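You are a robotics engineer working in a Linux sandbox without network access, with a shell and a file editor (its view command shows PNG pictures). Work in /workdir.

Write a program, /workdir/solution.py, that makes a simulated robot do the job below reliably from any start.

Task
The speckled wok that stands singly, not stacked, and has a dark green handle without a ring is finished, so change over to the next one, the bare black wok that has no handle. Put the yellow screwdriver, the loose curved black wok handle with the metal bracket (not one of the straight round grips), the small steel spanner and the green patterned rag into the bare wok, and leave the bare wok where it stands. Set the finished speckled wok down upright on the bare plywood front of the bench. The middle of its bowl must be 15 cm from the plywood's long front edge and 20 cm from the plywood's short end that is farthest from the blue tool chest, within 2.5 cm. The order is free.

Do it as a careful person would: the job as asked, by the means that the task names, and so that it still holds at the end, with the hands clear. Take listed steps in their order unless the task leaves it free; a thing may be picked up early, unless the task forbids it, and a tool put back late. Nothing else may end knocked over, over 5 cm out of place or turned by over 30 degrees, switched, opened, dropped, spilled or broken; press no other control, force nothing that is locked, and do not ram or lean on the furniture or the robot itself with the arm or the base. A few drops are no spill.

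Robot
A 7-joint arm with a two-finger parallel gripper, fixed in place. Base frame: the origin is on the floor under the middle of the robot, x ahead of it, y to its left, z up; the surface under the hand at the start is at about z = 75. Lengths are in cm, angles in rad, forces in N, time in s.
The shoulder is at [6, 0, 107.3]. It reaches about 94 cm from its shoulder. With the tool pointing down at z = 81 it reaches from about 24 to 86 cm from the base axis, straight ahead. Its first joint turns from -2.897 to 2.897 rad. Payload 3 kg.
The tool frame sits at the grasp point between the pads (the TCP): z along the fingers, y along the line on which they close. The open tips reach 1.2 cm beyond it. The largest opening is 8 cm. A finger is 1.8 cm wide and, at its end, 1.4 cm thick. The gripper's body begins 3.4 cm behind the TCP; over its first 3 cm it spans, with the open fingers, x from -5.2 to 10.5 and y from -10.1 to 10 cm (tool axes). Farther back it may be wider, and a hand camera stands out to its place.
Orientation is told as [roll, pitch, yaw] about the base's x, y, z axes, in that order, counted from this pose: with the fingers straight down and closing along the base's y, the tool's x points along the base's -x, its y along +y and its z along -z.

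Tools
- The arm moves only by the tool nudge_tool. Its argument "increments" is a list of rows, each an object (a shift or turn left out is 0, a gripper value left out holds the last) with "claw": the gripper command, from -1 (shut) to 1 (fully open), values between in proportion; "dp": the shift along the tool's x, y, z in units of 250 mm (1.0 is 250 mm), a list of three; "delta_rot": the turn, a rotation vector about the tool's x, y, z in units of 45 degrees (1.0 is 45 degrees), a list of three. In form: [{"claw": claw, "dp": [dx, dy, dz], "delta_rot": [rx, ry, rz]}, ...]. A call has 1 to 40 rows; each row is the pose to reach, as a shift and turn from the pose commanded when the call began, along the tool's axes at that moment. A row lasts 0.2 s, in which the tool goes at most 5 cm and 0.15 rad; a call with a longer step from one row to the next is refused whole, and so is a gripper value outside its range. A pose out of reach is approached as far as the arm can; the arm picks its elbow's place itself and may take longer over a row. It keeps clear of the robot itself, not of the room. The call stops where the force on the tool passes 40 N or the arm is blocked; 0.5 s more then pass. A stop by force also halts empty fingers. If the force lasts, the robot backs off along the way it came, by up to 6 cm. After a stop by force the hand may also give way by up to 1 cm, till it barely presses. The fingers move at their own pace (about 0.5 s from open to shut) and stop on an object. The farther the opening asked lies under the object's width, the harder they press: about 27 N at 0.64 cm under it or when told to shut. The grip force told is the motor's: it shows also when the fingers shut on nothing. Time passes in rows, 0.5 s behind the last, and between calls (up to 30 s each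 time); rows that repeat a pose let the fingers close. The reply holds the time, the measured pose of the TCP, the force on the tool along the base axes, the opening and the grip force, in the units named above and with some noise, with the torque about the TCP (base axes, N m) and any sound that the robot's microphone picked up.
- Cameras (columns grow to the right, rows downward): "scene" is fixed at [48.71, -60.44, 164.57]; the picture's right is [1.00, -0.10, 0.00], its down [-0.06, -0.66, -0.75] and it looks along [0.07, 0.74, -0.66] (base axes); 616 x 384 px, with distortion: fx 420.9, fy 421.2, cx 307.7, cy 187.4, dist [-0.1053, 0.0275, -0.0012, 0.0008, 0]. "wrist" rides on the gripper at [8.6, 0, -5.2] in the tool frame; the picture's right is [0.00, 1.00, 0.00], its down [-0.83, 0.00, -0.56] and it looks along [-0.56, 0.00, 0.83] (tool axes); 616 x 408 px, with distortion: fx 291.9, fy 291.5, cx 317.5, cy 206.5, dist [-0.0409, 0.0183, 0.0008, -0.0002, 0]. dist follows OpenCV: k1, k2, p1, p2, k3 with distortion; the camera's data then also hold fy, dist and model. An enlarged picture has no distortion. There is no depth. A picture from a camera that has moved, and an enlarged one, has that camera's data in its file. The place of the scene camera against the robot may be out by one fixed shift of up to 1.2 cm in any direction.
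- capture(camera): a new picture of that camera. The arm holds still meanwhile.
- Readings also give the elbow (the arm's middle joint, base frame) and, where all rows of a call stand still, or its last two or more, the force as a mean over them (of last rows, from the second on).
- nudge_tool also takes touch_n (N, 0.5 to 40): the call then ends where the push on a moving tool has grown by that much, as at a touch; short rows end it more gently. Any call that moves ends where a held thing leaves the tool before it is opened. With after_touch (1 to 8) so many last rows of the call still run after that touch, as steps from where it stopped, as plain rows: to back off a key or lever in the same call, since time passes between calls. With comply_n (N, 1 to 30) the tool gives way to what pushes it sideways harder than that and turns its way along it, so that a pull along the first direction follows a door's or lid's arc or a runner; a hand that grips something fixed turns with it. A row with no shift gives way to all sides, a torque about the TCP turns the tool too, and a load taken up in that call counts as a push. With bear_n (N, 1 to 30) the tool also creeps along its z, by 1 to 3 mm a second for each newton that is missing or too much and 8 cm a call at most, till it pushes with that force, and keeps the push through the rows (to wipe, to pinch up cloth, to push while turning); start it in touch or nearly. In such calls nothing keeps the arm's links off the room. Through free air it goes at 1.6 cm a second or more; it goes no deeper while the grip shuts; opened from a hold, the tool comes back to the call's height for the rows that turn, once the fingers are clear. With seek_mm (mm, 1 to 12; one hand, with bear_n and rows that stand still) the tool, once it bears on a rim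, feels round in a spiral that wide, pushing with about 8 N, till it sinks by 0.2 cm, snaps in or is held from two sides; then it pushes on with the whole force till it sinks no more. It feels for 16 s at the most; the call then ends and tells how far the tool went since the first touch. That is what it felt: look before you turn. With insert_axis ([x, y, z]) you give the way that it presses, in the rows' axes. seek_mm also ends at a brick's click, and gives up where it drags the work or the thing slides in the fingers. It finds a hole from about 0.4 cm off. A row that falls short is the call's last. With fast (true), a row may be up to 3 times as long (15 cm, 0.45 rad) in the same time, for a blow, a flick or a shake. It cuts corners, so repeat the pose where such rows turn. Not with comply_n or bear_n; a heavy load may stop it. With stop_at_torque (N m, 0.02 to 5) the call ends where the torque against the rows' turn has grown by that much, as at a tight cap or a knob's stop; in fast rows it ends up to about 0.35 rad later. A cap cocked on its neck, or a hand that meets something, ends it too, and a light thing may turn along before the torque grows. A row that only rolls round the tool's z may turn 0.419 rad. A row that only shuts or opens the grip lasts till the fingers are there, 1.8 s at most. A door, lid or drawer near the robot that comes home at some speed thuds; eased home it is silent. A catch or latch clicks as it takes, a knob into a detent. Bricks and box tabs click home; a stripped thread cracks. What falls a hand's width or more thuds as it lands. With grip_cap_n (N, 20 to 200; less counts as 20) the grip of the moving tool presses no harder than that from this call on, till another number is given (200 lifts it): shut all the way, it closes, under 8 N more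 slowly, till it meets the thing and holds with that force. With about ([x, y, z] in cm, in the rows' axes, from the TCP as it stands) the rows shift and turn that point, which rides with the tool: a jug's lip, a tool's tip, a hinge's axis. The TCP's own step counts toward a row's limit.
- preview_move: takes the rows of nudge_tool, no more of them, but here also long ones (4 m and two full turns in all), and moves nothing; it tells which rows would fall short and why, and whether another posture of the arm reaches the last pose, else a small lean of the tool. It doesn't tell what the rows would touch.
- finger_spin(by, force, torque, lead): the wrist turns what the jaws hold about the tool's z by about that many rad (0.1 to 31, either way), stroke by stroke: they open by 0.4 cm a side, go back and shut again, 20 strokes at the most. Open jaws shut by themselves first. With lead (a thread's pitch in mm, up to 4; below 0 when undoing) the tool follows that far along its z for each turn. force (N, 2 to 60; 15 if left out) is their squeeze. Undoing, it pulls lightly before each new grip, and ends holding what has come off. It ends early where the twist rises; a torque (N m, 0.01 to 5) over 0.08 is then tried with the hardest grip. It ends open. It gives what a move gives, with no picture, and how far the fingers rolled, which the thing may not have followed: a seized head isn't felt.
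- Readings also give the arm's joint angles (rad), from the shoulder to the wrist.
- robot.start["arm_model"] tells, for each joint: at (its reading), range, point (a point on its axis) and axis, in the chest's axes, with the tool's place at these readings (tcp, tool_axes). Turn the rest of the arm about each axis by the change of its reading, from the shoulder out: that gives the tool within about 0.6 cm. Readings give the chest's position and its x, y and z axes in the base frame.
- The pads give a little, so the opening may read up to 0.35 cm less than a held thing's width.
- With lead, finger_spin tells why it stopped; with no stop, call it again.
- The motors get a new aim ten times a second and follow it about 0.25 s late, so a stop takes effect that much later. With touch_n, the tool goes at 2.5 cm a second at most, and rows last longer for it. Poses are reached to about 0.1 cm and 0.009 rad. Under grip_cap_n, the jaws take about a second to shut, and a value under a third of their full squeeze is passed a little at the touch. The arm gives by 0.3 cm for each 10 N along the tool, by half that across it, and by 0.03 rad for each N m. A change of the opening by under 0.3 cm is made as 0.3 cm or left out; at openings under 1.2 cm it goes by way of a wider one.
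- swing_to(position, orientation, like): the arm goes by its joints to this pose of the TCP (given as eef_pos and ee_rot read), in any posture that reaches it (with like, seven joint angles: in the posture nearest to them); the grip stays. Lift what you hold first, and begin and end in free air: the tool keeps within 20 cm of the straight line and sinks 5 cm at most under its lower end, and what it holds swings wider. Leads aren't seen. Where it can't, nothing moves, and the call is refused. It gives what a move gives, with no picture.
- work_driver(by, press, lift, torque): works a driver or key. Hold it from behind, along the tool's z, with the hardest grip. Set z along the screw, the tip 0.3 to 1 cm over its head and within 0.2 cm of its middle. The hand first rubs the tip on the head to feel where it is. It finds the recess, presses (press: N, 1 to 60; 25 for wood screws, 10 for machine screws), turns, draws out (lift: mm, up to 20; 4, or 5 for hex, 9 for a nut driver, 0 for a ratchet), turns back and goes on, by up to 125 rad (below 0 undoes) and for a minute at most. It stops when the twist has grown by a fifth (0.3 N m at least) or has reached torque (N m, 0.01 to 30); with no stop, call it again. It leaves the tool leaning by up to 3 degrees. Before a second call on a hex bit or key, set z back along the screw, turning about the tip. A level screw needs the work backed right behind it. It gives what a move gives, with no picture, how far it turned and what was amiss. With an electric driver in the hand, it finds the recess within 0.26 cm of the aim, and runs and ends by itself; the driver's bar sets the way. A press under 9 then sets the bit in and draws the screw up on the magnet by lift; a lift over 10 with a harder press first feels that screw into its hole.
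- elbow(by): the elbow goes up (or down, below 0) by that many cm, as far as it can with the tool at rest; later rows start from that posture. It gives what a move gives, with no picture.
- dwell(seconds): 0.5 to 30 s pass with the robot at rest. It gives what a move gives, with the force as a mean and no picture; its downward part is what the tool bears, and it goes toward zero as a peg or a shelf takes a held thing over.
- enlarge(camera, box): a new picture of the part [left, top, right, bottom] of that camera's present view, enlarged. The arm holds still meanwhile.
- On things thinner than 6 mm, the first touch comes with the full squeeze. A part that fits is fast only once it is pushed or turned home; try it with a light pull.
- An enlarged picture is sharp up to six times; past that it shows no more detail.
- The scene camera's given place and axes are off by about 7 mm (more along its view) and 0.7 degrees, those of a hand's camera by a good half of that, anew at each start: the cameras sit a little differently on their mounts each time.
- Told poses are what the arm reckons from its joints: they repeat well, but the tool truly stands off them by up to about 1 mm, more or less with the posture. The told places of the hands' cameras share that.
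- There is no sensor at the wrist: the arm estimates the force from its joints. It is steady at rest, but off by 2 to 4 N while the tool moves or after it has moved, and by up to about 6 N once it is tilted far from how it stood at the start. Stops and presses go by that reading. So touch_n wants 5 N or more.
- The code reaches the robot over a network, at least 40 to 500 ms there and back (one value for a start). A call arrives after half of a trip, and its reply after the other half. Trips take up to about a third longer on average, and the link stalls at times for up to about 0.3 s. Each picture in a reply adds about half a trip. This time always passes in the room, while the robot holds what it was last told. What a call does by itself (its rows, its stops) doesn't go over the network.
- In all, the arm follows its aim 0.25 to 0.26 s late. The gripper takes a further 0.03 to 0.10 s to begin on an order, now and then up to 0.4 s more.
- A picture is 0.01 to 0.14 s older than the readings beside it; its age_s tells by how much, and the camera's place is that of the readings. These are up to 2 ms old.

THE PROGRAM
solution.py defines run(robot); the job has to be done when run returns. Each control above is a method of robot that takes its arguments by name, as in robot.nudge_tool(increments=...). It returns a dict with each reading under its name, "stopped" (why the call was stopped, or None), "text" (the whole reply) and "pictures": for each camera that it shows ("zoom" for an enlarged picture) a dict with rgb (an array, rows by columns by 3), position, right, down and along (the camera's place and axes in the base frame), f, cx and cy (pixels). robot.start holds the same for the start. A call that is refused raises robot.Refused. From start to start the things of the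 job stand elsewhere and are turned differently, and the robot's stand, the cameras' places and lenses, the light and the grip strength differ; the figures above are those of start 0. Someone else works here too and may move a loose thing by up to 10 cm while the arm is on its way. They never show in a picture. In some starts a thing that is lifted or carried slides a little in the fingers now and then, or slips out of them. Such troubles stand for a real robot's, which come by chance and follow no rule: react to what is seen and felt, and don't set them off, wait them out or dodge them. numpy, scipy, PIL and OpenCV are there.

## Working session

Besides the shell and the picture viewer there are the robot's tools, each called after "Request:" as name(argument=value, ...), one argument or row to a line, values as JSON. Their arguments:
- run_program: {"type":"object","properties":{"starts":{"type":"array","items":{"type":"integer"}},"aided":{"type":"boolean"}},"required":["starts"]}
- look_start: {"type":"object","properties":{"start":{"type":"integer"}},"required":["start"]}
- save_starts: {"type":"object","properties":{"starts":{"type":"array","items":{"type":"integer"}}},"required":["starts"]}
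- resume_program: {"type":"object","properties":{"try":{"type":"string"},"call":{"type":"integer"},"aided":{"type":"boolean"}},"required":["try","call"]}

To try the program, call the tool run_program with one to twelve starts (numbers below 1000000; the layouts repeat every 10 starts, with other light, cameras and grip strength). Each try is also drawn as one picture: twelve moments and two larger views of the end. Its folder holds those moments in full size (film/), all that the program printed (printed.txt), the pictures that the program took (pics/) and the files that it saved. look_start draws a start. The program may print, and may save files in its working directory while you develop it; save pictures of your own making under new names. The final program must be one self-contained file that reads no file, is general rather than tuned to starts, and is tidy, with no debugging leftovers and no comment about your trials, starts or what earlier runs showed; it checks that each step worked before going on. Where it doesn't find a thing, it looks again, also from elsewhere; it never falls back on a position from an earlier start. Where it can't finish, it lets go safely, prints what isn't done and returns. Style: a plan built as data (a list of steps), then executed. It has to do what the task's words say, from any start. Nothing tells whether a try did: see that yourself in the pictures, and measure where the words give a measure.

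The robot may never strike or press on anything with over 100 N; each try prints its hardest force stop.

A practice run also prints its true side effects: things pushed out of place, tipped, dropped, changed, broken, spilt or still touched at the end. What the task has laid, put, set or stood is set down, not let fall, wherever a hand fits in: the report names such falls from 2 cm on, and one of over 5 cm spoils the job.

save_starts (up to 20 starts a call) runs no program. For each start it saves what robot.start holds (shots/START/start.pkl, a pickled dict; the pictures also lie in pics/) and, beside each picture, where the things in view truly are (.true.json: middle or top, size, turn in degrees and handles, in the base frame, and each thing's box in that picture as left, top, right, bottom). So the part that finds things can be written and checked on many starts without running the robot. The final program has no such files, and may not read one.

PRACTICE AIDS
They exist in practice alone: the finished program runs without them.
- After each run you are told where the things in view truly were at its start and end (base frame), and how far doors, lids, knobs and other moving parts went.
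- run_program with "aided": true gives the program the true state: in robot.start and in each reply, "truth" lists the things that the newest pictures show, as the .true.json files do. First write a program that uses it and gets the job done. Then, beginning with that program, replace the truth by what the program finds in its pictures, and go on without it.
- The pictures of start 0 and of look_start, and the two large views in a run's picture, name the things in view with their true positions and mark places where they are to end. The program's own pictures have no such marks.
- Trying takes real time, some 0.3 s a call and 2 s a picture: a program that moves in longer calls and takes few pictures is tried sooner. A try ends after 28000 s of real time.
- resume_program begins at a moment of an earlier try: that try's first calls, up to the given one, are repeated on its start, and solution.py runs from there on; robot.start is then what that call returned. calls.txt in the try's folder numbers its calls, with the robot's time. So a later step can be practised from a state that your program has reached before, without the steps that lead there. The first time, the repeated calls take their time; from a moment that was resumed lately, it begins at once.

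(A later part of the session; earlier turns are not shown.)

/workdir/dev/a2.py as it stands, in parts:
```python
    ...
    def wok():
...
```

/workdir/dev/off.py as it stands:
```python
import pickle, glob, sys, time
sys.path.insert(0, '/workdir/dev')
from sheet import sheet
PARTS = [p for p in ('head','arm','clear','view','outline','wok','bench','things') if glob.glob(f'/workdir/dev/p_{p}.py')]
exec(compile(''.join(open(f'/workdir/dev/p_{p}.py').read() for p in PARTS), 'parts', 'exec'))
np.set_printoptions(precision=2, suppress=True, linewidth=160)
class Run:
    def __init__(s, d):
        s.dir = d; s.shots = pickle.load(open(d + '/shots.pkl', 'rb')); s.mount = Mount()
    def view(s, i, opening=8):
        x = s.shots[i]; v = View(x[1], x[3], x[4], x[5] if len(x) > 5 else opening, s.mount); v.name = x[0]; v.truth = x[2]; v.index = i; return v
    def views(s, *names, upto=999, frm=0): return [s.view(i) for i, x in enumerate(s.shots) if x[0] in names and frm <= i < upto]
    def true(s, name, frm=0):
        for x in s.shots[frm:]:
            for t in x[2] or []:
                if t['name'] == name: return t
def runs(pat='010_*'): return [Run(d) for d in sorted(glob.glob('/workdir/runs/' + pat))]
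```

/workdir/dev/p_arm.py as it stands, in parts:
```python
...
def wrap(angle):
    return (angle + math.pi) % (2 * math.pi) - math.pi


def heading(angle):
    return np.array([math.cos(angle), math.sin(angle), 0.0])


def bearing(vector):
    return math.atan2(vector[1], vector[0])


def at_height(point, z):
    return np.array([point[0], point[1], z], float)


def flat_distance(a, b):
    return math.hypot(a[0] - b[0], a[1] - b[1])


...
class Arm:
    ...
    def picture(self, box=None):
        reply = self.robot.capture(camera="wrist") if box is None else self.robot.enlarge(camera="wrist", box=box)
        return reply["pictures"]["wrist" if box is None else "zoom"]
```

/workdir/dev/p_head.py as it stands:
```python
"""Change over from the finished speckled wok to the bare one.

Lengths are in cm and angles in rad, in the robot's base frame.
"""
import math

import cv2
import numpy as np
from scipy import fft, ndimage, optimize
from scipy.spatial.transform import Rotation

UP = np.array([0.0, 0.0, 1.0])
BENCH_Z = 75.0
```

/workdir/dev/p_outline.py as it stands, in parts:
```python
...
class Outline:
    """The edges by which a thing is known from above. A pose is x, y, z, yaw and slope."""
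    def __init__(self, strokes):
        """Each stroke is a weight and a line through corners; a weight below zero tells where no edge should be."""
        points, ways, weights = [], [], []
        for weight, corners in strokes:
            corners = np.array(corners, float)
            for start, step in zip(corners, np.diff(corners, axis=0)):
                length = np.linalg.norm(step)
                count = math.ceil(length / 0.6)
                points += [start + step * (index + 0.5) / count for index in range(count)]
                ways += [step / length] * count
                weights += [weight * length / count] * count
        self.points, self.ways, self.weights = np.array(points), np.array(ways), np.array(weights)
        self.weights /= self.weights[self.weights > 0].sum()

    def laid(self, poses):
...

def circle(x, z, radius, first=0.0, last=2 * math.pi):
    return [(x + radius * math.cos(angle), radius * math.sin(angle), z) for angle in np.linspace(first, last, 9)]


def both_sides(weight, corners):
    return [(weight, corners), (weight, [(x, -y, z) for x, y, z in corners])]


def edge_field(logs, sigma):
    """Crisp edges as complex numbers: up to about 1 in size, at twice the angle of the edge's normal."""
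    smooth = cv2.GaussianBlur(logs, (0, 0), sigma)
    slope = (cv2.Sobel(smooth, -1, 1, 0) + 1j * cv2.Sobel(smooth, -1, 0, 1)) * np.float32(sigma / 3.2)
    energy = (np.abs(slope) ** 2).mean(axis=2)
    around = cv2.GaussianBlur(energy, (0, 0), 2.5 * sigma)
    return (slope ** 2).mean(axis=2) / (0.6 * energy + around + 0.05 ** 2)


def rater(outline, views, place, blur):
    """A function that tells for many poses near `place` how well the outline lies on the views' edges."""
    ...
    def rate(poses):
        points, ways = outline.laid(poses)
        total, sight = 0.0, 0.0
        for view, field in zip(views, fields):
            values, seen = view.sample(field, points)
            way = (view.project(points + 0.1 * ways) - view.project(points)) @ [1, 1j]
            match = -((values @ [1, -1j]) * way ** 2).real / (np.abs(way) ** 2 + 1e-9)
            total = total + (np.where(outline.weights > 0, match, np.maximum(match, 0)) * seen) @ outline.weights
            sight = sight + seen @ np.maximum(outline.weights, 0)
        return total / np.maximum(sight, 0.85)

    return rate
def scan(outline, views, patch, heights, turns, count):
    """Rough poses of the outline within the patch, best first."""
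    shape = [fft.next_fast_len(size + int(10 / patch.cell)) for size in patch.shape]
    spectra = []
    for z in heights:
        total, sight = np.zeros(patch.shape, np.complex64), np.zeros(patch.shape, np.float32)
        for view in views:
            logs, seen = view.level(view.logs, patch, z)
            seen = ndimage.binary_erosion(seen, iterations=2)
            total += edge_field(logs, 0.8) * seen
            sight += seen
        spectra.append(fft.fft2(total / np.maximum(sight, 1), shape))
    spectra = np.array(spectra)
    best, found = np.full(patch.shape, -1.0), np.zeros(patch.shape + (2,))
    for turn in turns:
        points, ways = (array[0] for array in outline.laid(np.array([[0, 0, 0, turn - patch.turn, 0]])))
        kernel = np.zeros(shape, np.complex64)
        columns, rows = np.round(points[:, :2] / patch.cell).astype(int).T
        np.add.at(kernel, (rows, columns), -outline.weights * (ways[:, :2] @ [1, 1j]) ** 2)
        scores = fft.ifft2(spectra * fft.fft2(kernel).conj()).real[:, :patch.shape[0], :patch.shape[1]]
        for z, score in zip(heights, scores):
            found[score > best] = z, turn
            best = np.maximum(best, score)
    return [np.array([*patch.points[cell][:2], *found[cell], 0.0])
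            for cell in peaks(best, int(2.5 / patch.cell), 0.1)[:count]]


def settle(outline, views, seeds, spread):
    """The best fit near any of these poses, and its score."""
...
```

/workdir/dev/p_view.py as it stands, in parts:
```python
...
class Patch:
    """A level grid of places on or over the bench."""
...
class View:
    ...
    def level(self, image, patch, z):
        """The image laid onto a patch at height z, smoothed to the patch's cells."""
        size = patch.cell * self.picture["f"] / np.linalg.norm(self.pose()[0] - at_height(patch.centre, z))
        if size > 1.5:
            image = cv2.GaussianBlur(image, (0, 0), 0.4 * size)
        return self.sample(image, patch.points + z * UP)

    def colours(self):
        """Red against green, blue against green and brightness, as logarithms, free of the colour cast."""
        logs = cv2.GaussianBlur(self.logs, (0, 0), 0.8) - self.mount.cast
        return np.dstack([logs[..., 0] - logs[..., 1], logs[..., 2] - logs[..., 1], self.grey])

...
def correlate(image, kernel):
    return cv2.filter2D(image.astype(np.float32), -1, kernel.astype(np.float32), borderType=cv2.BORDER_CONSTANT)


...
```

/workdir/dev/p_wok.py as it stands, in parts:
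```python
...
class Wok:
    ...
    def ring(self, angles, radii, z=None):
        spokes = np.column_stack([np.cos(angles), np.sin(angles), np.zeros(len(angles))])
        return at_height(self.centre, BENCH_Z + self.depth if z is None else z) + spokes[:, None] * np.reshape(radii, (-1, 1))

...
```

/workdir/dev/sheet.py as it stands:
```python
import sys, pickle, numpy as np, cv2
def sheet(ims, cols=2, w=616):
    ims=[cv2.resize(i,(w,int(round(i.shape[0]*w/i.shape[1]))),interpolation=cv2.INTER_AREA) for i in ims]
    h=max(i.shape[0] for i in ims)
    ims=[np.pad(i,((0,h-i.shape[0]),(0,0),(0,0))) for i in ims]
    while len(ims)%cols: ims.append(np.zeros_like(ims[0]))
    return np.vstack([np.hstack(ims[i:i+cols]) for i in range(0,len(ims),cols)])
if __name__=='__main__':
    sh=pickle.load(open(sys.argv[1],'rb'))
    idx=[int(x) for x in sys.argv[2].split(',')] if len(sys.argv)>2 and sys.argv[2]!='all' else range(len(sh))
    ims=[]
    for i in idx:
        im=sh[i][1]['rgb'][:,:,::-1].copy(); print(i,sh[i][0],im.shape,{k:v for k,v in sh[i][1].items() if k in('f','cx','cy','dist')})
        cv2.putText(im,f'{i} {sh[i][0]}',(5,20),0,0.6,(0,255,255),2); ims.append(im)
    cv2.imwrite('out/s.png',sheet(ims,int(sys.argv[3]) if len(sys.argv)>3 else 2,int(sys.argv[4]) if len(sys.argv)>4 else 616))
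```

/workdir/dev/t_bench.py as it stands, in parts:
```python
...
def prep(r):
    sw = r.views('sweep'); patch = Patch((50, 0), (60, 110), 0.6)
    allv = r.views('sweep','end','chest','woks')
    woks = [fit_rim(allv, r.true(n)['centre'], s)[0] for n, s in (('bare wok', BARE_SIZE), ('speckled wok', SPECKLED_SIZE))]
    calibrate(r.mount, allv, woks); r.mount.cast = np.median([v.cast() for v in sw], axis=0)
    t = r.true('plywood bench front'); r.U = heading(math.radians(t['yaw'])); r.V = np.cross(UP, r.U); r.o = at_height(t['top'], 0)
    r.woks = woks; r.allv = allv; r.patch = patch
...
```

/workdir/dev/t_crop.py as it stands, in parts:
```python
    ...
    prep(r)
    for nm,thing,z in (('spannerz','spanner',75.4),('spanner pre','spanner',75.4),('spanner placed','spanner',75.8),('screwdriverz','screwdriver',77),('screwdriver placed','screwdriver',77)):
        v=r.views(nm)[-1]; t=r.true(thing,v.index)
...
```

View /workdir/out/s.png

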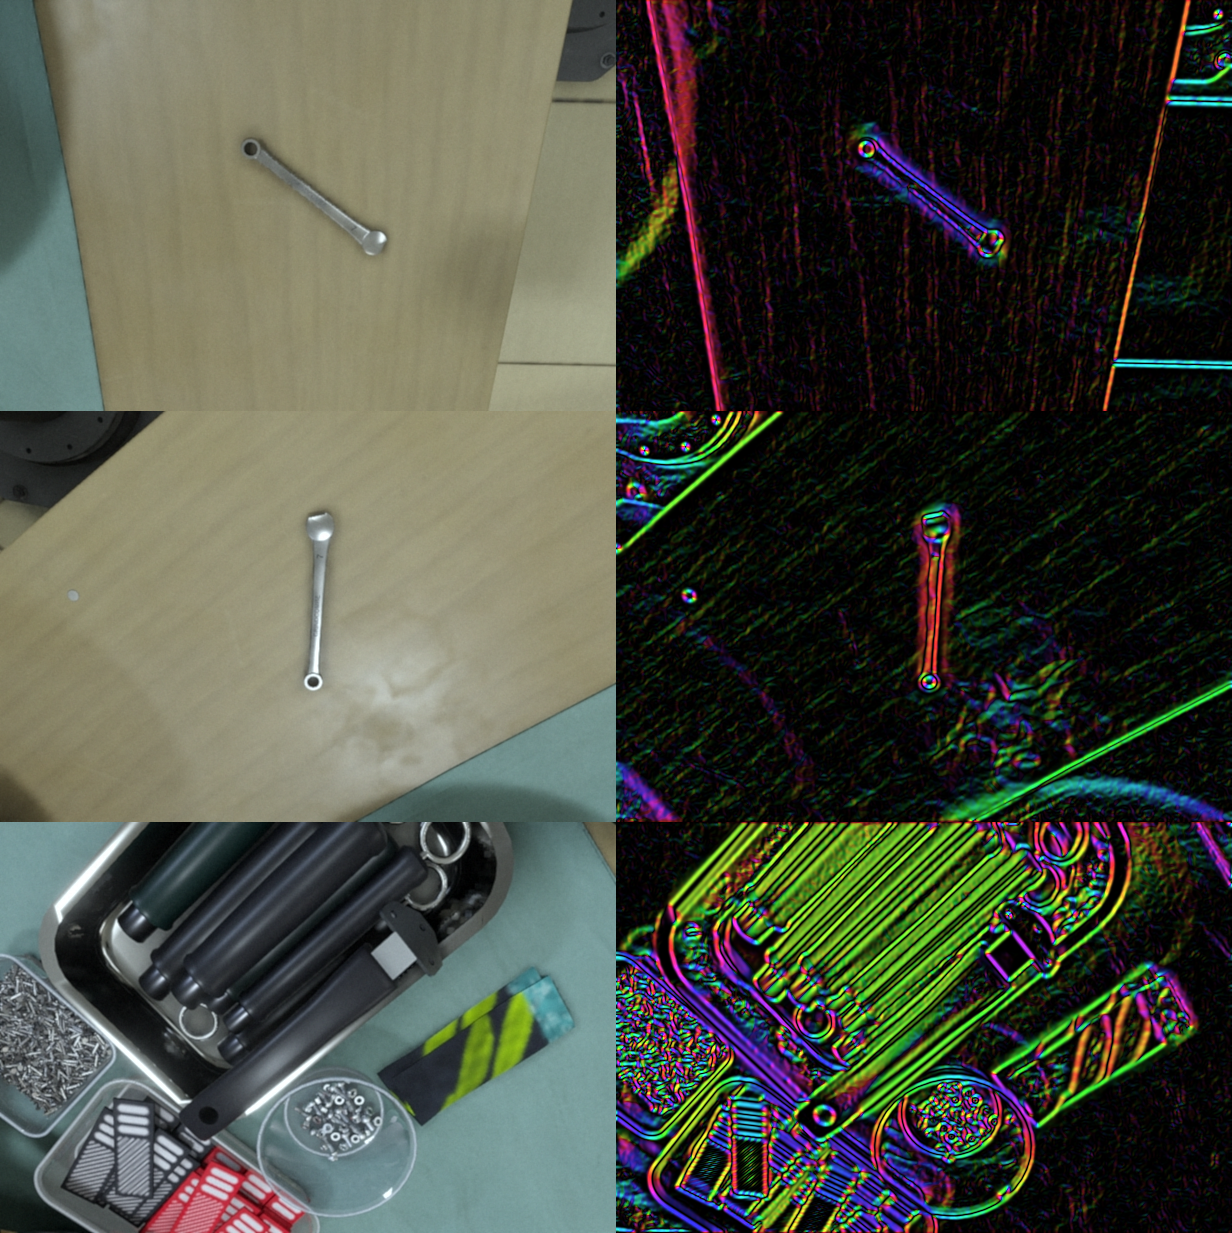

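```bash
cd /workdir/dev && python3 - <<'E'
s=open('p_outline.py').read()
s=s.replace('''        points, ways, weights = [], [], []
        for weight, corners in strokes:''','''        points, ways, owners = [], [], []
        for owner, (_, corners) in enumerate(strokes):''')
s=s.replace('''                weights += [weight * length / count] * count
        self.points, self.ways, self.weights = np.array(points), np.array(ways), np.array(weights)
        self.weights /= self.weights[self.weights > 0].sum()
''','''                owners += [owner] * count
        self.points, self.ways = np.array(points), np.array(ways)
        self.strokes = np.eye(len(strokes))[owners] / np.bincount(owners)
        self.weights = np.array([weight for weight, _ in strokes])
        self.weights /= self.weights[self.weights > 0].sum()
''')
s=s.replace('''    energy = (np.abs(slope) ** 2).mean(axis=2)
    around = cv2.GaussianBlur(energy, (0, 0), 2.5 * sigma)
    return (slope ** 2).mean(axis=2) / (0.6 * energy + around + 0.05 ** 2)
''','''    square = (slope ** 2).mean(axis=2)
    real, imaginary, energy = (cv2.GaussianBlur(part, (0, 0), PP[0] * sigma)
                               for part in (square.real, square.imag, (np.abs(slope) ** 2).mean(axis=2)))
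    around = cv2.GaussianBlur(energy, (0, 0), PP[1] * sigma)
    return (real + 1j * imaginary) / (PP[2] * energy + PP[3] * around + PP[4] ** 2)
''')
s=s.replace('''            total = total + (np.where(outline.weights > 0, match, np.maximum(match, 0)) * seen) @ outline.weights
            sight = sight + seen @ np.maximum(outline.weights, 0)
        return total / np.maximum(sight, 0.85)
''','''            total, sight = total + (match * seen) @ outline.strokes, sight + seen @ outline.strokes
        found = total / np.maximum(sight, 0.5)
        found = np.where(outline.weights > 0, 1 - np.exp(-np.maximum(found, -0.2) / PP[5]), np.maximum(found, 0))
        return found @ outline.weights
''')
s=s.replace("-outline.weights * (ways","-(outline.strokes @ outline.weights) * (ways")
s=s.replace("def edge_field(","PP = [1.0, 3.0, 0.6, 0.8, 0.05, 0.4]\n\n\ndef edge_field(")
open('p_outline.py','w').write(s)
E
cat > p_things.py <<'E'


# -------------------------------------------------------------------- things

SPANNER = Outline(both_sides(1.0, [(-3.9, 0.33, 0), (0, 0.36, 0)]) + both_sides(1.0, [(0, 0.36, 0), (3.7, 0.42, 0)])
                  + both_sides(1.0, arc(-4.65, 0, 0.62, 0.9, 3.14)) + both_sides(1.0, arc(4.5, 0, 0.78, 0.0, 2.2))
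                  + [(-2.0, [(6.2, 0, 0), (9, 0, 0)]), (-2.0, [(-6.2, 0, 0), (-9, 0, 0)])]
                  + both_sides(-1.5, [(-4, 1.6, 0), (4, 1.6, 0)]))
GRIP_STROKES = (both_sides(1.0, [(-9.3, 1.2, -1.4), (-7.4, 1.25, -0.9), (-4, 1.23, 0)])
                + both_sides(1.0, [(-4, 1.23, 0), (0, 1.23, 0.2), (3, 1.3, -0.1), (6.3, 1.55, -0.9)])
                + [(1.0, [(-9.5, -1.0, -1.2), (-9.5, 1.0, -1.2)]), (1.0, [(6.45, -0.9, -0.5), (6.45, 0.9, -0.5)])]
                + both_sides(1.0, arc(-7.55, -0.6, 0.6, 0.0, 3.14))
                + both_sides(1.0, [(6.6, 0.95, -0.5), (8.0, 0.95, -0.5)]))
HANDLE = Outline(GRIP_STROKES + both_sides(1.0, [(8.1, 0, -0.5), (8.1, 2.3, -0.5)])
                 + both_sides(0.7, [(8.8, 2.2, -1.4), (9.7, 0.3, -2.8)]))
GRIP = Outline(GRIP_STROKES)
E
python3 - <<'E'
s=open('/workdir/dev/p_outline.py').read()
s=s.replace('''def circle(x, z, radius, first=0.0, last=2 * math.pi):''','''def arc(x, z, radius, first, last):''').replace("np.linspace(first, last, 9)","np.linspace(first, last, 6)")
open('/workdir/dev/p_outline.py','w').write(s)
E
cat > t_out2.py <<'E'
from t_out import *
import off
R=runs()
for r in R: prep(r)
def test():
  rows={}
  for r in R:
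    yu=bearing(r.U)
    for name,o,sets,hs,sp in (('spanner',SPANNER,[('wide',r.allv,Patch(r.o+14*r.V,(62,30),0.25,yu)),('z',r.views('spannerz')[:2],None),('pre',r.views('spanner pre')[:1],None),('placed',r.views('spanner placed')[:1],None)],[75.35],[.3,.3,0.1,.05,0]),
                         ('wok handle',HANDLE,[('z',r.views('wok handlez')[:2],None),('w',r.views('wok handle')[:2],None),('placed',r.views('wok handle placed')[:1],None)],np.arange(77,85,1.5),[.4,.4,.7,.05,.08])):
        for lab,vs,p in sets:
            t=r.true(name,vs[0].index)
            if name=='wok handle': t=min([x for x in vs[0].truth if x['name']==name],key=lambda x:abs((np.array(x['centre'])-r.o)@r.U))
            if p is None: p=Patch(np.array(t['centre'])+[2,1,0],18,0.25)
            h=hs if lab!='placed' else [75.8] if name=='spanner' else [79.3]
            seeds=scan(o,vs,p,h,np.arange(0,2*math.pi,0.07),5)
            res=[settle(o,vs,[s],sp) for s in seeds]
            tr=[(round(s,2),i) for i,(q,s) in enumerate(res) if flat_distance(q,t['centre'])<1.3]; fa=[s for q,s in res if flat_distance(q,t['centre'])>=1.3]
            rows.setdefault(name+' '+lab,[]).append(f"{max(tr)[0] if tr else 0:.2f}#{max(tr)[1] if tr else '-'}/{max(fa,default=0):.2f}")
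  for k,v in rows.items(): print(f'  {k:18}',*v)
for pp in eval(sys.argv[1]):
    off.PP[:]=pp; print(pp); test()
E
(python3 t_out2.py "[[1.0, 3.0, 0.6, 0.8, 0.05, 0.4],[1.0, 3.0, 0.2, 1.2, 0.05, 0.4]]" > /tmp/a.txt &  python3 t_out2.py "[[0.6, 3.0, 0.6, 0.8, 0.05, 0.4],[1.5, 3.0, 1.0, 0.2, 0.05, 0.4]]" > /tmp/b.txt; wait; cat /tmp/a.txt /tmp/b.txt)
```

```text
[1.0, 3.0, 0.6, 0.8, 0.05, 0.4]
  spanner wide       0.00#-/0.52 0.00#-/0.54 0.00#-/0.48 0.00#-/0.60 0.00#-/0.54
  spanner z          0.77#0/0.54 0.74#0/0.47 0.75#0/0.39 0.75#0/0.52 0.73#0/0.62
  spanner pre        0.75#1/0.49 0.75#0/0.60 0.72#0/0.55 0.84#0/0.63 0.68#0/0.46
  spanner placed     0.73#0/0.57 0.77#0/0.49 0.77#0/0.50 0.81#0/0.52 0.72#0/0.56
  wok handle z       0.77#0/0.58 0.76#0/0.61 0.76#0/0.60 0.75#0/0.55 0.75#0/0.59
  wok handle w       0.75#0/0.57 0.73#0/0.60 0.73#0/0.57 0.73#0/0.55 0.72#0/0.58
  wok handle placed  0.87#0/0.54 0.87#0/0.40 0.83#0/0.42 0.87#0/0.52 0.87#0/0.40
[1.0, 3.0, 0.2, 1.2, 0.05, 0.4]
  spanner wide       0.00#-/0.52 0.00#-/0.58 0.00#-/0.55 0.00#-/0.64 0.00#-/0.59
  spanner z          0.80#0/0.48 0.76#0/0.52 0.77#0/0.47 0.81#0/0.57 0.75#0/0.64
  spanner pre        0.77#1/0.49 0.78#0/0.63 0.74#0/0.57 0.88#0/0.59 0.68#0/0.48
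  spanner placed     0.76#0/0.60 0.60#0/0.51 0.62#0/0.54 0.84#0/0.54 0.83#0/0.57
  wok handle z       0.80#0/0.60 0.79#0/0.63 0.79#0/0.62 0.79#0/0.57 0.79#0/0.62
  wok handle w       0.79#0/0.57 0.76#0/0.59 0.76#0/0.59 0.76#0/0.58 0.75#0/0.59
  wok handle placed  0.92#0/0.58 0.91#0/0.42 0.87#0/0.43 0.90#0/0.45 0.91#0/0.45
[0.6, 3.0, 0.6, 0.8, 0.05, 0.4]
  spanner wide       0.00#-/0.50 0.66#3/0.55 0.00#-/0.64 0.63#4/0.64 0.00#-/0.57
  spanner z          0.78#0/0.47 0.73#0/0.52 0.74#0/0.41 0.78#0/0.43 0.73#0/0.61
  spanner pre        0.78#0/0.49 0.74#0/0.61 0.72#0/0.56 0.80#0/0.64 0.64#0/0.46
  spanner placed     0.71#0/0.57 0.57#0/0.44 0.79#0/0.51 0.81#0/0.47 0.73#0/0.48
  wok handle z       0.77#0/0.61 0.77#0/0.63 0.76#0/0.57 0.76#0/0.56 0.77#0/0.59
  wok handle w       0.76#0/0.54 0.74#0/0.60 0.73#0/0.56 0.73#0/0.56 0.73#0/0.56
  wok handle placed  0.89#0/0.57 0.89#0/0.42 0.84#0/0.44 0.88#0/0.43 0.88#0/0.40
[1.5, 3.0, 1.0, 0.2, 0.05, 0.4]
  spanner wide       0.00#-/0.50 0.00#-/0.48 0.00#-/0.51 0.00#-/0.58 0.00#-/0.54
  spanner z          0.79#0/0.60 0.77#0/0.50 0.77#0/0.47 0.77#0/0.48 0.67#1/0.63
  spanner pre        0.00#-/0.55 0.76#2/0.54 0.80#0/0.50 0.77#0/0.65 0.75#0/0.46
  spanner placed     0.77#0/0.58 0.78#0/0.50 0.79#0/0.55 0.81#0/0.50 0.73#0/0.52
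  wok handle z       0.78#1/0.62 0.77#2/0.63 0.77#3/0.63 0.77#3/0.60 0.76#2/0.61
  wok handle w       0.77#1/0.59 0.74#2/0.60 0.75#2/0.61 0.75#1/0.62 0.74#2/0.60
  wok handle placed  0.85#0/0.45 0.84#0/0.47 0.81#0/0.48 0.84#0/0.47 0.85#0/0.45
```

```bash
cd /workdir/dev && cat > t_f.py <<'E'
from t_bench import *
ims=[]
R=runs()
def detail(logs,s):
    d=cv2.GaussianBlur(logs,(0,0),0.7*s)-cv2.GaussianBlur(logs,(0,0),1.8*s)
    e=cv2.GaussianBlur((d**2).mean(axis=2),(0,0),1.5*s)
    return e/(e+0.03**2)
for r in (R[4],R[2]):
    prep(r); p=Patch(r.o+14*r.V-20*r.U,(48,32),0.2,bearing(r.U)); tot=0;n=0
    for v in r.allv:
        L,seen=v.level(v.logs,p,75.35); seen=ndimage.binary_erosion(seen,iterations=3); tot=tot+detail(L,1.0)*seen; n=n+seen
    ims.append(np.dstack([(255*tot/np.maximum(n,1)).astype(np.uint8)]*3))
    for nm in ('spanner pre','spanner placed'):
        v=r.views(nm)[0]; t=r.true('spanner',v.index); p=Patch(t['centre'],(24,16),0.15)
        L,seen=v.level(v.logs,p,t['centre'][2]); ims.append(np.dstack([(255*detail(L,1.0)*seen).astype(np.uint8)]*3))
cv2.imwrite('../out/s.png',sheet(ims,3,481))
E
python3 t_f.py
```

```text
(no output)
```

View /workdir/out/s.png

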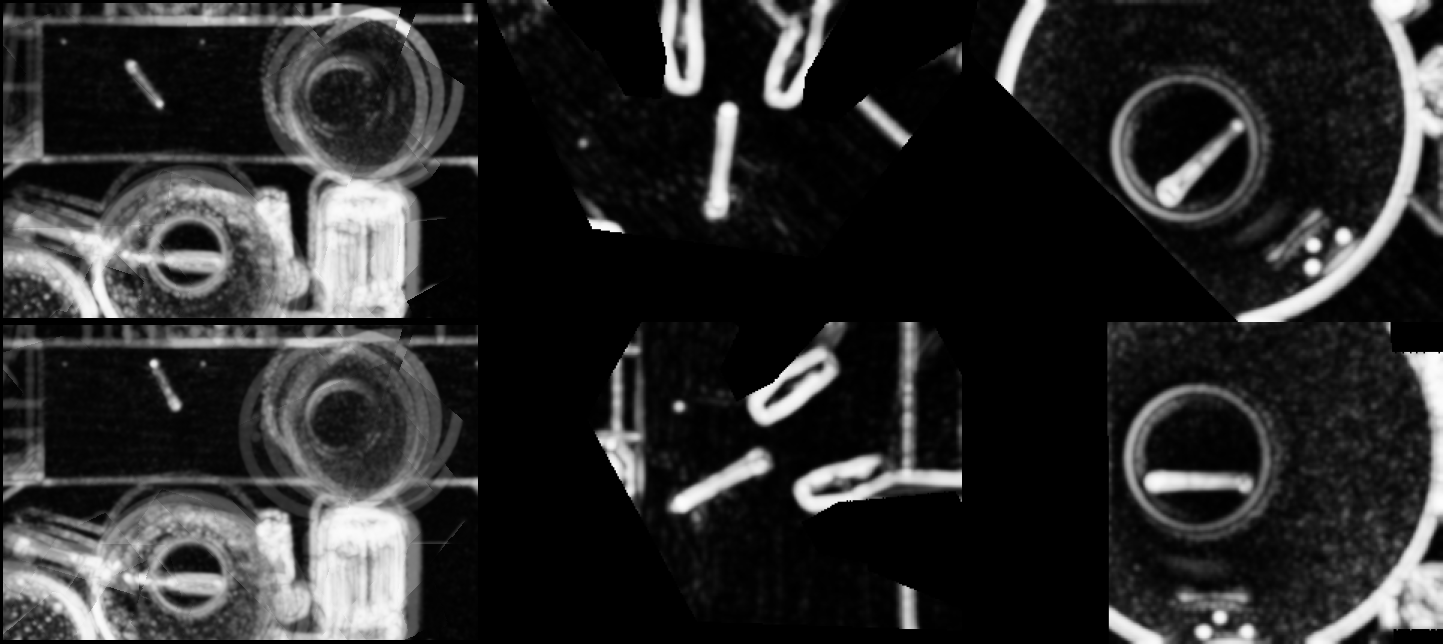

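```bash
cd /workdir/dev && cat > t_f.py <<'E'
from t_bench import *
ims=[]
for r in runs():
    prep(r)
    im=np.zeros((420,420,3),np.uint8)
    for v in r.views('screwdriverz','patterned ragz','woks','patterned rag placed'):
        c=v.colours()[::1,::1].reshape(-1,3); rgb=v.picture['rgb'].reshape(-1,3)[:,::-1]
        x=((c[:,0]+1.0)*210).astype(int); y=((0.5-c[:,1])*120).astype(int); ok=(x>=0)&(x<420)&(y>=0)&(y<420)&(c[:,2]>3.9)
        im[y[ok],x[ok]]=rgb[ok]
    for a in np.arange(-0.8,0.9,0.2): cv2.line(im,(int((a+1)*210),410),(int((a+1)*210),420),(255,255,255)); cv2.putText(im,f'{a:.1f}',(int((a+1)*210)-12,405),0,0.35,(255,255,255))
    for b in np.arange(-2.5,0.5,0.5): cv2.putText(im,f'{b:.1f}',(0,int((0.5-b)*120)+4),0,0.35,(255,255,255))
    cv2.line(im,(210,0),(210,420),(90,90,90))
    ims.append(im)
cv2.imwrite('../out/s.png',sheet(ims,3,420))
E
python3 t_f.py
```

```text
(no output)
```

View /workdir/out/s.png

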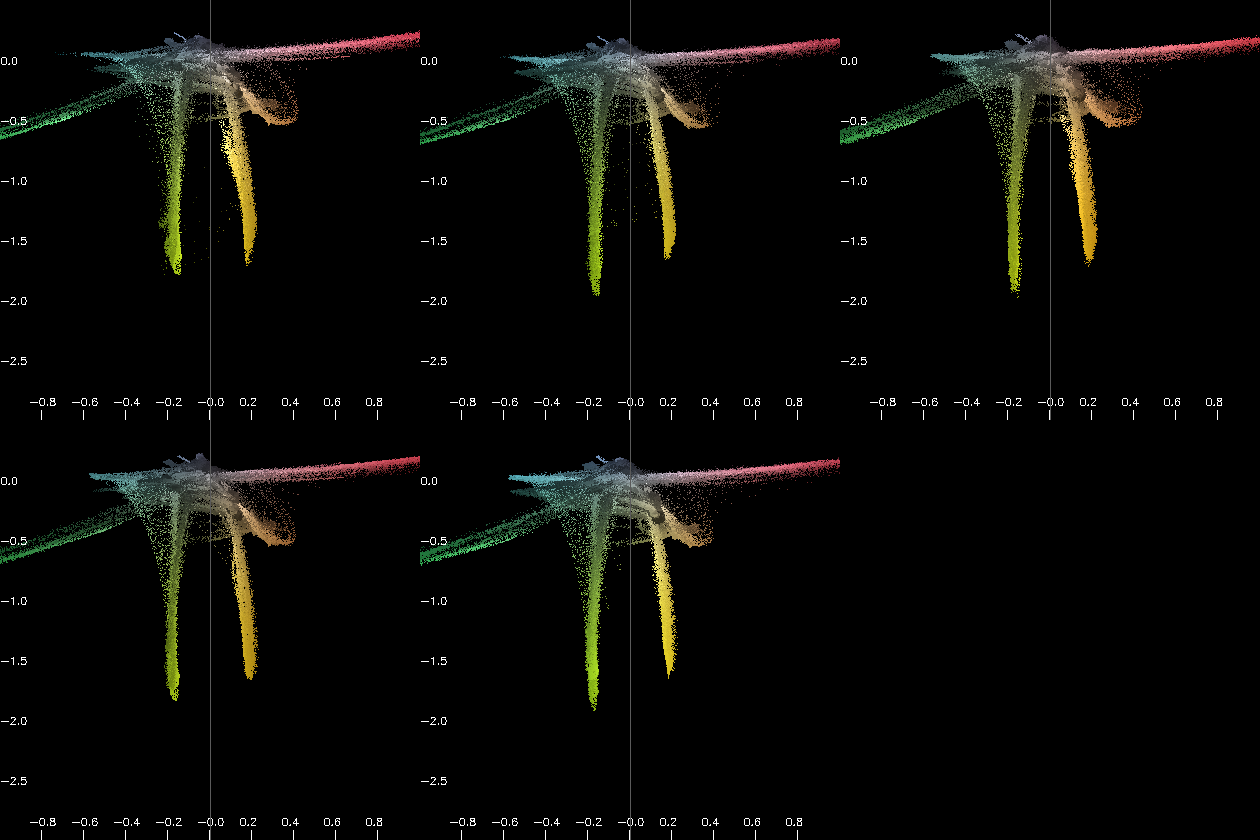

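```bash
cd /workdir/dev && python3 - <<'E'
s=open('p_outline.py').read()
s=s.replace("PP = [1.0, 3.0, 0.6, 0.8, 0.05, 0.4]\n\n\n","").replace("PP[0] * sigma","sigma").replace("PP[1] * sigma","3 * sigma").replace("(PP[2] * energy + PP[3] * around + PP[4] ** 2)","(0.3 * energy + 1.1 * around + 0.05 ** 2)").replace("PP[5]","0.4")
s=s.replace('''        found = total / np.maximum(sight, 0.5)
        found = np.where(outline.weights > 0, 1 - np.exp(-np.maximum(found, -0.2) / 0.4), np.maximum(found, 0))
        return found @ outline.weights
''','''        return (1 - np.exp(-np.maximum(total / np.maximum(sight, 0.5), -0.2) / 0.4)).mean(axis=1)
''')
s=s.replace('''        """Each stroke is a weight and a line through corners; a weight below zero tells where no edge should be."""
''','''        """Each stroke is a line through corners; all strokes count alike, so small features tell as much as long sides."""
''').replace("for owner, (_, corners) in enumerate(strokes):","for owner, corners in enumerate(strokes):")
s=s.replace('''        self.weights = np.array([weight for weight, _ in strokes])
        self.weights /= self.weights[self.weights > 0].sum()
''','').replace("-(outline.strokes @ outline.weights) * (ways","-outline.strokes.mean(axis=1) * (ways")
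s=s.replace('''def both_sides(weight, corners):
    return [(weight, corners), (weight, [(x, -y, z) for x, y, z in corners])]
''','''def both_sides(*strokes):
    return [[(x, side * y, z) for x, y, z in corners] for corners in strokes for side in (-1, 1)]
''')
open('p_outline.py','w').write(s)
E
cat > p_things.py <<'E'


# -------------------------------------------------------------------- things

@dataclass
class Sighting:
    """Where a thing is best taken, the bearing of its length, and how well it matched."""
    place: np.ndarray
    yaw: float
    score: float


def mean_level(views, images, patch, z, shape=lambda image: image):
    """The mean of the views' images on a patch at height z, and where any of them sees it."""
    total, sight = np.zeros(patch.shape, np.float32), np.zeros(patch.shape, np.float32)
    for view, image in zip(views, images):
        values, seen = view.level(image, patch, z)
        seen = cv2.erode(seen.astype(np.uint8), np.ones((5, 5)))
        total += shape(values) * seen
        sight += seen
    return total / np.maximum(sight, 1), sight > 0


def detail(logs):
    """How much fine detail there is around each cell, from 0 to 1."""
    fine = cv2.GaussianBlur(logs, (0, 0), 0.7) - cv2.GaussianBlur(logs, (0, 0), 1.8)
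    energy = cv2.GaussianBlur((fine ** 2).mean(axis=2), (0, 0), 1.5)
    return energy / (energy + 0.03 ** 2)


def main_axis(points):
    """Middle, bearing, length and width of a blob."""
    middle = points.mean(axis=0)
    yaw = bearing(np.linalg.svd(points - middle, full_matrices=False)[2][0])
    axes = np.array([heading(yaw), heading(yaw + math.pi / 2)])
    low, high = np.percentile((points - middle) @ axes.T, [2, 98], axis=0)
    return middle + (low + high) / 2 @ axes, yaw, *(high - low)


def largest(mask, weights):
    """The connected part of the mask that holds the most weight."""
    labels, count = ndimage.label(mask)
    return labels == 1 + np.argmax(ndimage.sum(weights, labels, range(1, count + 1))) if count else mask


def coloured(views, patch, heights, reds):
    """The largest blob of a strong yellowish colour, at the height where the views agree on it best."""
    masks = [((colours[..., 1] < -0.62) & (colours[..., 0] > reds[0]) & (colours[..., 0] < reds[1])).astype(np.float32)
             for colours in (view.colours() for view in views)]
    votes = [mean_level(views, masks, patch, z)[0] for z in heights]
    best = int(np.argmax([(vote ** 3).sum() / (vote.sum() + 20) for vote in votes]))
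    mask = votes[best] > 0.55
    return mask & largest(ndimage.binary_dilation(mask, iterations=round(0.9 / patch.cell)), mask), heights[best]


def find_spanner(views, centre, reach, heights):
    """The spanner: a thin bar of fine detail with plain ground all round it."""
    patch, best = Patch(centre, reach + 8, 0.17), Sighting(None, 0.0, 0.0)
    y, x = np.mgrid[-50:51, -50:51] * patch.cell
    for z in heights:
        busy, seen = mean_level(views, [view.logs for view in views], patch, z, detail)
        bar, around = busy * seen, np.where(seen, busy, 0.45)
        for yaw in np.arange(0, math.pi, 0.07):
            along, across = x * math.cos(yaw) + y * math.sin(yaw), y * math.cos(yaw) - x * math.sin(yaw)

            def mean(image, middle, offset, length, width):
                box = (np.abs(along - middle) < length / 2) & (np.abs(across - offset) < width / 2)
                return correlate(image, box / box.sum())

            inside = np.minimum.reduce([mean(bar, middle, 0, 2.6, 0.7) for middle in (-3.9, -1.3, 1.3, 3.9)])
            outside = np.maximum.reduce([mean(around, middle, 0, 2.2, 1.4) for middle in (-7.2, 7.2)]
                                        + [mean(around, 0, offset, 10, 0.8) for offset in (-1.7, 1.7)])
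            score = inside - outside
            cell = np.unravel_index(score.argmax(), score.shape)
            if score[cell] > best.score:
                best = Sighting(at_height(patch.points[cell], z), yaw, score[cell])
    return best


def find_screwdriver(views, centre, reach, heights):
    """The screwdriver: a yellow grip, with its shaft at one end."""
    patch = Patch(centre, reach + 10, 0.17)
    mask, z = coloured(views, patch, heights, (0.02, 0.32))
    if mask.sum() * patch.cell ** 2 < 5:
        return None
    middle, yaw, length, width = main_axis(patch.points[mask])
    strip = Patch(middle, (12, 2), 0.1, yaw)
    ridge = mean_level(views, [view.logs for view in views], strip, z, lambda logs: detail(logs))[0]
    ridge = ridge[14:27].mean(axis=0) - (ridge[2:8].mean(axis=0) + ridge[-8:-2].mean(axis=0)) / 2
    if ridge[10:60].sum() > ridge[-60:-10].sum():
        yaw += math.pi
    return Sighting(at_height(middle, z) + 1.5 * heading(yaw), yaw, min(length / 8, 3.0 / width, 1.0))


def find_rag(views, centre, reach, heights):
    """The rag: lime stripes on dark cloth, with a turquoise end."""
    patch = Patch(centre, reach + 8, 0.17)
    lime, z = coloured(views, patch, heights, (-0.36, -0.03))
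    if lime.sum() * patch.cell ** 2 < 2:
        return None
    colours = [view.colours() for view in views]
    dark = np.median(mean_level(views, [each[..., 2] for each in colours], patch, z)[0][lime]) - 0.35
    masks = [((each[..., 1] < -0.4) | (each[..., 0] < -0.3) | (each[..., 2] < dark)).astype(np.float32) for each in colours]
    cloth = ndimage.binary_closing(mean_level(views, masks, patch, z)[0] > 0.7, iterations=2)
    cloth &= ndimage.distance_transform_edt(~lime) * patch.cell < 4.0
    cloth = largest(ndimage.binary_opening(cloth, iterations=4) | lime, lime)
    middle, yaw, length, width = main_axis(patch.points[cloth])
    if width > 6.5:
        middle, yaw, length, width = main_axis(patch.points[lime])
    return Sighting(at_height(middle, z), yaw, min(1.0, lime.sum() * patch.cell ** 2 / 8))


GRIP_STROKES = both_sides([(-9.3, 1.2, -1.4), (-7.4, 1.25, -0.9), (-4, 1.23, 0)],
                          [(-4, 1.23, 0), (0, 1.23, 0.2), (3, 1.3, -0.1), (6.3, 1.55, -0.9)],
                          arc(-7.55, -0.6, 0.6, 0.0, math.pi), [(6.6, 0.95, -0.5), (8.0, 0.95, -0.5)])
GRIP_STROKES += [[(-9.5, -1.0, -1.2), (-9.5, 1.0, -1.2)], [(6.45, -0.9, -0.5), (6.45, 0.9, -0.5)]]
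GRIP = Outline(GRIP_STROKES)
HANDLE = Outline(GRIP_STROKES + both_sides([(8.1, 0, -0.5), (8.1, 2.3, -0.5)], [(8.8, 2.2, -1.4), (9.7, 0.3, -2.8)]))


def find_handle(views, centre, reach, heights):
    """The loose handle, by the outline of its grip, hole, neck and bracket."""
    seeds = scan(HANDLE, views, Patch(centre, reach + 10, 0.25), heights, np.arange(0, 2 * math.pi, 0.07), 6)
    if not seeds:
        return None
    pose, score = settle(HANDLE, views, seeds, [0.4, 0.4, 0.7 * (len(heights) > 1), 0.05, 0.08])
    return Sighting(pose[:3] + 1.5 * heading(pose[3]), pose[3], score)


def handle_bearing(views, wok):
    """The bearing of the handle that is fixed to this wok, and how well it matched."""
    angles = np.arange(0, 2 * math.pi, 0.008)
    middles = wok.ring(angles, wok.radius + 8.4, BENCH_Z + wok.depth - 0.9)[:, 0]
    poses = np.column_stack([middles, angles + math.pi, np.full(len(angles), 0.04)])
    scores = rater(GRIP, views, at_height(wok.centre, BENCH_Z + wok.depth), 0.15)(poses)
    return wrap(angles[scores.argmax()]), scores.max()
E
sed -i 's/^import math$/import math\nfrom dataclasses import dataclass/' p_head.py
cat > t_th.py <<'E'
from t_bench import *
OPEN={'spanner':4,'screwdriver':5,'wok handle':5,'patterned rag':7.5}
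def target(t):
    name=t['name']
    if name == 'spanner': return np.array(t['centre']), math.radians(t['yaw'])
    if name == 'screwdriver':
        h = np.array(t['handles'][0]); d = np.array(t['centre']) - h; d /= np.linalg.norm(d); return h + 1.5*d, bearing(d)
    if name == 'wok handle':
        h = np.array(t['handles'][0]); d = heading(math.radians(t['yaw'])); return h + 2.5*d, bearing(d)
    c = np.array(t['own_corners']); d = c[2] + c[3] - c[0] - c[1]; d /= np.linalg.norm(d)
    return np.array(t['centre']), bearing(d)
F={'spanner':find_spanner,'screwdriver':find_screwdriver,'wok handle':find_handle,'patterned rag':find_rag}
H={'spanner':[75.35],'screwdriver':np.arange(75.8,83,0.4),'wok handle':np.arange(77,85,1.5),'patterned rag':np.arange(75.4,83,0.6)}
if __name__=='__main__':
 for name in sys.argv[1].split(','):
  for r in runs():
    prep(r); out=[]
    for lab in ('wide','z','hover','pre','placed'):
        vs=r.allv if lab=='wide' else r.views(name+'z')[:2] if lab=='z' else r.views(name+' '+lab)[:1]
        if lab=='pre': vs=[r.view(vs[0].index,OPEN[name])]
        i=vs[0].index if lab!='wide' else r.views(name+'z')[0].index
        t=min([x for x in r.shots[i][2] if x['name']==name] or [r.true(name,i)],key=lambda x:abs((np.array(x['centre'])-r.o)@r.U))
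        g,yaw=target(t); t0=time.time()
        s=F[name](vs,r.o+14*r.V-15*r.U,42,H[name]) if lab=='wide' else F[name](vs,g+[2,1,0],10,H[name]) if lab=='z' else F[name](vs,g+[1,1,0],4,[g[2]+0.1])
        if s is None or s.place is None: out.append(lab+' none'); continue
        d=s.place-g; e=heading(yaw); dy=math.degrees(wrap(s.yaw-yaw)); dy=(dy+90)%180-90 if name in('spanner','patterned rag') else dy
        out.append(f"{lab} {s.score:.2f} ({d@e:.1f} {d@np.cross(UP,e):.1f} {d[2]:.1f} {dy:.0f}°) {time.time()-t0:.0f}s")
    print(name[:6],r.dir[-1],' | '.join(out))
  r=runs()[0]
E
(python3 t_th.py spanner,screwdriver > /tmp/a.txt 2>&1 &  python3 t_th.py "wok handle,patterned rag" > /tmp/b.txt 2>&1; wait; cat /tmp/a.txt /tmp/b.txt)
```

```text
spanne 1 wide 0.48 (-28.1 5.0 0.1 68°) 7s | z 0.63 (0.2 -0.2 0.1 0°) 1s | hover 0.59 (0.1 -0.3 0.1 4°) 1s | pre 0.71 (-0.5 -0.1 0.1 0°) 1s | placed 0.37 (-0.1 0.4 0.1 -6°) 1s
spanne 2 wide 0.51 (-0.4 0.3 0.1 1°) 7s | z 0.72 (-0.1 0.0 0.1 1°) 1s | hover 0.77 (-0.5 0.1 0.1 1°) 1s | pre 0.75 (0.1 0.1 0.1 1°) 1s | placed 0.38 (-0.4 0.3 0.1 -3°) 1s
spanne 4 wide 0.41 (38.2 33.3 0.1 0°) 7s | z 0.70 (-0.3 -0.2 0.1 0°) 1s | hover 0.77 (-0.4 -0.0 0.1 0°) 1s | pre 0.74 (-0.2 0.0 0.1 0°) 1s | placed 0.42 (-0.2 0.3 0.1 -5°) 1s
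spanne 6 wide 0.45 (0.7 -0.3 0.1 6°) 8s | z 0.58 (-12.2 1.6 0.1 -90°) 1s | hover 0.69 (0.1 -0.1 0.1 -2°) 1s | pre 0.70 (0.1 -0.1 0.1 -2°) 1s | placed 0.47 (0.0 -0.5 0.1 -6°) 1s
spanne 7 wide 0.61 (18.1 29.9 0.1 14°) 8s | z 0.73 (-0.0 0.0 0.1 -2°) 1s | hover 0.77 (0.2 -0.0 0.1 -2°) 1s | pre 0.76 (-0.2 -0.1 0.1 -2°) 1s | placed 0.28 (-0.0 -0.5 0.1 -8°) 1s
screwd 1 wide 1.00 (0.8 -0.1 -0.3 -3°) 4s | z 1.00 (0.9 0.1 0.5 -1°) 0s | hover 1.00 (1.0 0.1 0.1 0°) 0s | pre 1.00 (1.2 0.1 0.1 0°) 0s | placed 1.00 (1.1 -0.1 0.1 -0°) 0s
screwd 2 wide 1.00 (1.0 -0.1 -0.3 -3°) 4s | z 1.00 (1.1 0.1 0.5 -1°) 0s | hover 1.00 (1.2 0.0 0.1 -0°) 0s | pre 1.00 (1.4 0.1 0.1 -0°) 0s | placed 1.00 (1.1 0.1 0.1 -0°) 0s
screwd 4 wide 1.00 (0.7 -0.1 -0.3 -3°) 4s | z 1.00 (0.8 0.1 0.5 -0°) 0s | hover 1.00 (1.0 0.1 0.1 0°) 0s | pre 1.00 (1.2 0.1 0.1 0°) 0s | placed 1.00 (1.1 -0.1 0.1 -0°) 0s
screwd 6 wide 1.00 (1.1 -0.2 -0.3 -2°) 4s | z 1.00 (1.1 -0.0 0.5 -1°) 0s | hover 1.00 (1.4 0.0 0.1 0°) 0s | pre 1.00 (1.5 0.0 0.1 -0°) 0s | placed 1.00 (1.2 0.2 0.1 1°) 0s
screwd 7 wide 1.00 (0.9 -0.0 -0.3 -2°) 5s | z 1.00 (1.0 0.1 0.5 -0°) 0s | hover 1.00 (1.2 0.1 0.1 0°) 0s | pre 1.00 (1.4 0.1 0.1 0°) 0s | placed 1.00 (1.1 -0.0 0.1 1°) 0s
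wok ha 1 wide 0.68 (4.9 -49.4 1.0 104°) 4s | z 0.77 (0.1 -0.1 0.3 -1°) 1s | hover 0.73 (0.0 -0.0 0.1 -1°) 0s | pre 0.67 (0.0 -0.0 0.1 -1°) 0s | placed 0.83 (-0.0 -0.0 0.1 -1°) 0s
wok ha 2 wide 0.69 (5.0 -49.5 1.3 103°) 4s | z 0.77 (0.0 -0.2 0.2 -1°) 1s | hover 0.72 (-0.0 -0.2 0.1 -1°) 0s | pre 0.67 (0.0 -0.2 0.1 -1°) 0s | placed 0.84 (0.0 -0.2 0.1 -1°) 0s
wok ha 4 wide 0.67 (4.8 -49.4 1.1 103°) 4s | z 0.77 (-0.0 0.0 0.3 -1°) 1s | hover 0.72 (-0.0 0.0 0.1 -1°) 0s | pre 0.68 (-0.0 -0.0 0.1 -1°) 0s | placed 0.82 (0.0 0.0 0.1 -1°) 0s
wok ha 6 wide 0.64 (4.8 -49.7 1.3 103°) 4s | z 0.76 (-0.1 -0.3 0.3 -1°) 1s | hover 0.70 (-0.2 -0.2 0.1 -1°) 0s | pre 0.65 (-0.2 -0.2 0.1 -1°) 0s | placed 0.82 (-0.1 -0.2 0.1 -1°) 0s
wok ha 7 wide 0.68 (5.0 -49.5 1.2 103°) 4s | z 0.76 (-0.0 -0.2 0.4 -1°) 1s | hover 0.71 (-0.1 -0.1 0.1 -1°) 0s | pre 0.67 (-0.1 -0.1 0.1 -1°) 0s | placed 0.82 (0.1 -0.1 0.1 -1°) 0s
patter 1 wide 1.00 (-0.3 0.7 0.2 -1°) 4s | z 1.00 (-0.0 -0.1 0.2 -0°) 0s | hover 1.00 (-0.1 -0.1 0.1 -0°) 0s | pre 1.00 (-0.2 -0.1 0.1 -0°) 0s | placed 1.00 (-0.1 0.3 0.1 19°) 0s
patter 2 wide 1.00 (-1.2 -0.9 0.2 -25°) 4s | z 1.00 (-0.1 0.1 0.2 -0°) 0s | hover 1.00 (-0.1 0.1 0.1 -1°) 0s | pre 1.00 (-0.3 0.1 0.1 0°) 0s | placed 1.00 (-0.6 -0.0 0.1 -6°) 0s
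patter 4 wide 1.00 (-1.2 -1.1 0.2 -27°) 3s | z 1.00 (-0.2 -0.2 0.2 -0°) 0s | hover 1.00 (-0.2 -0.2 0.1 -0°) 0s | pre 1.00 (-0.3 -0.2 0.1 -1°) 0s | placed 1.00 (-1.4 1.3 0.1 4°) 0s
patter 6 wide 1.00 (-0.9 -0.6 0.2 -28°) 3s | z 1.00 (-0.0 0.2 0.2 0°) 0s | hover 1.00 (-0.0 0.2 0.1 -0°) 0s | pre 1.00 (-0.1 0.2 0.1 -0°) 0s | placed 1.00 (0.1 -0.1 0.1 18°) 0s
patter 7 wide 1.00 (-1.3 -1.2 0.2 -24°) 4s | z 1.00 (-0.2 0.0 0.2 -0°) 0s | hover 1.00 (-0.2 -0.0 0.1 -0°) 0s | pre 1.00 (-0.2 -0.0 0.1 0°) 0s | placed 1.00 (0.1 0.8 0.1 11°) 0s
```

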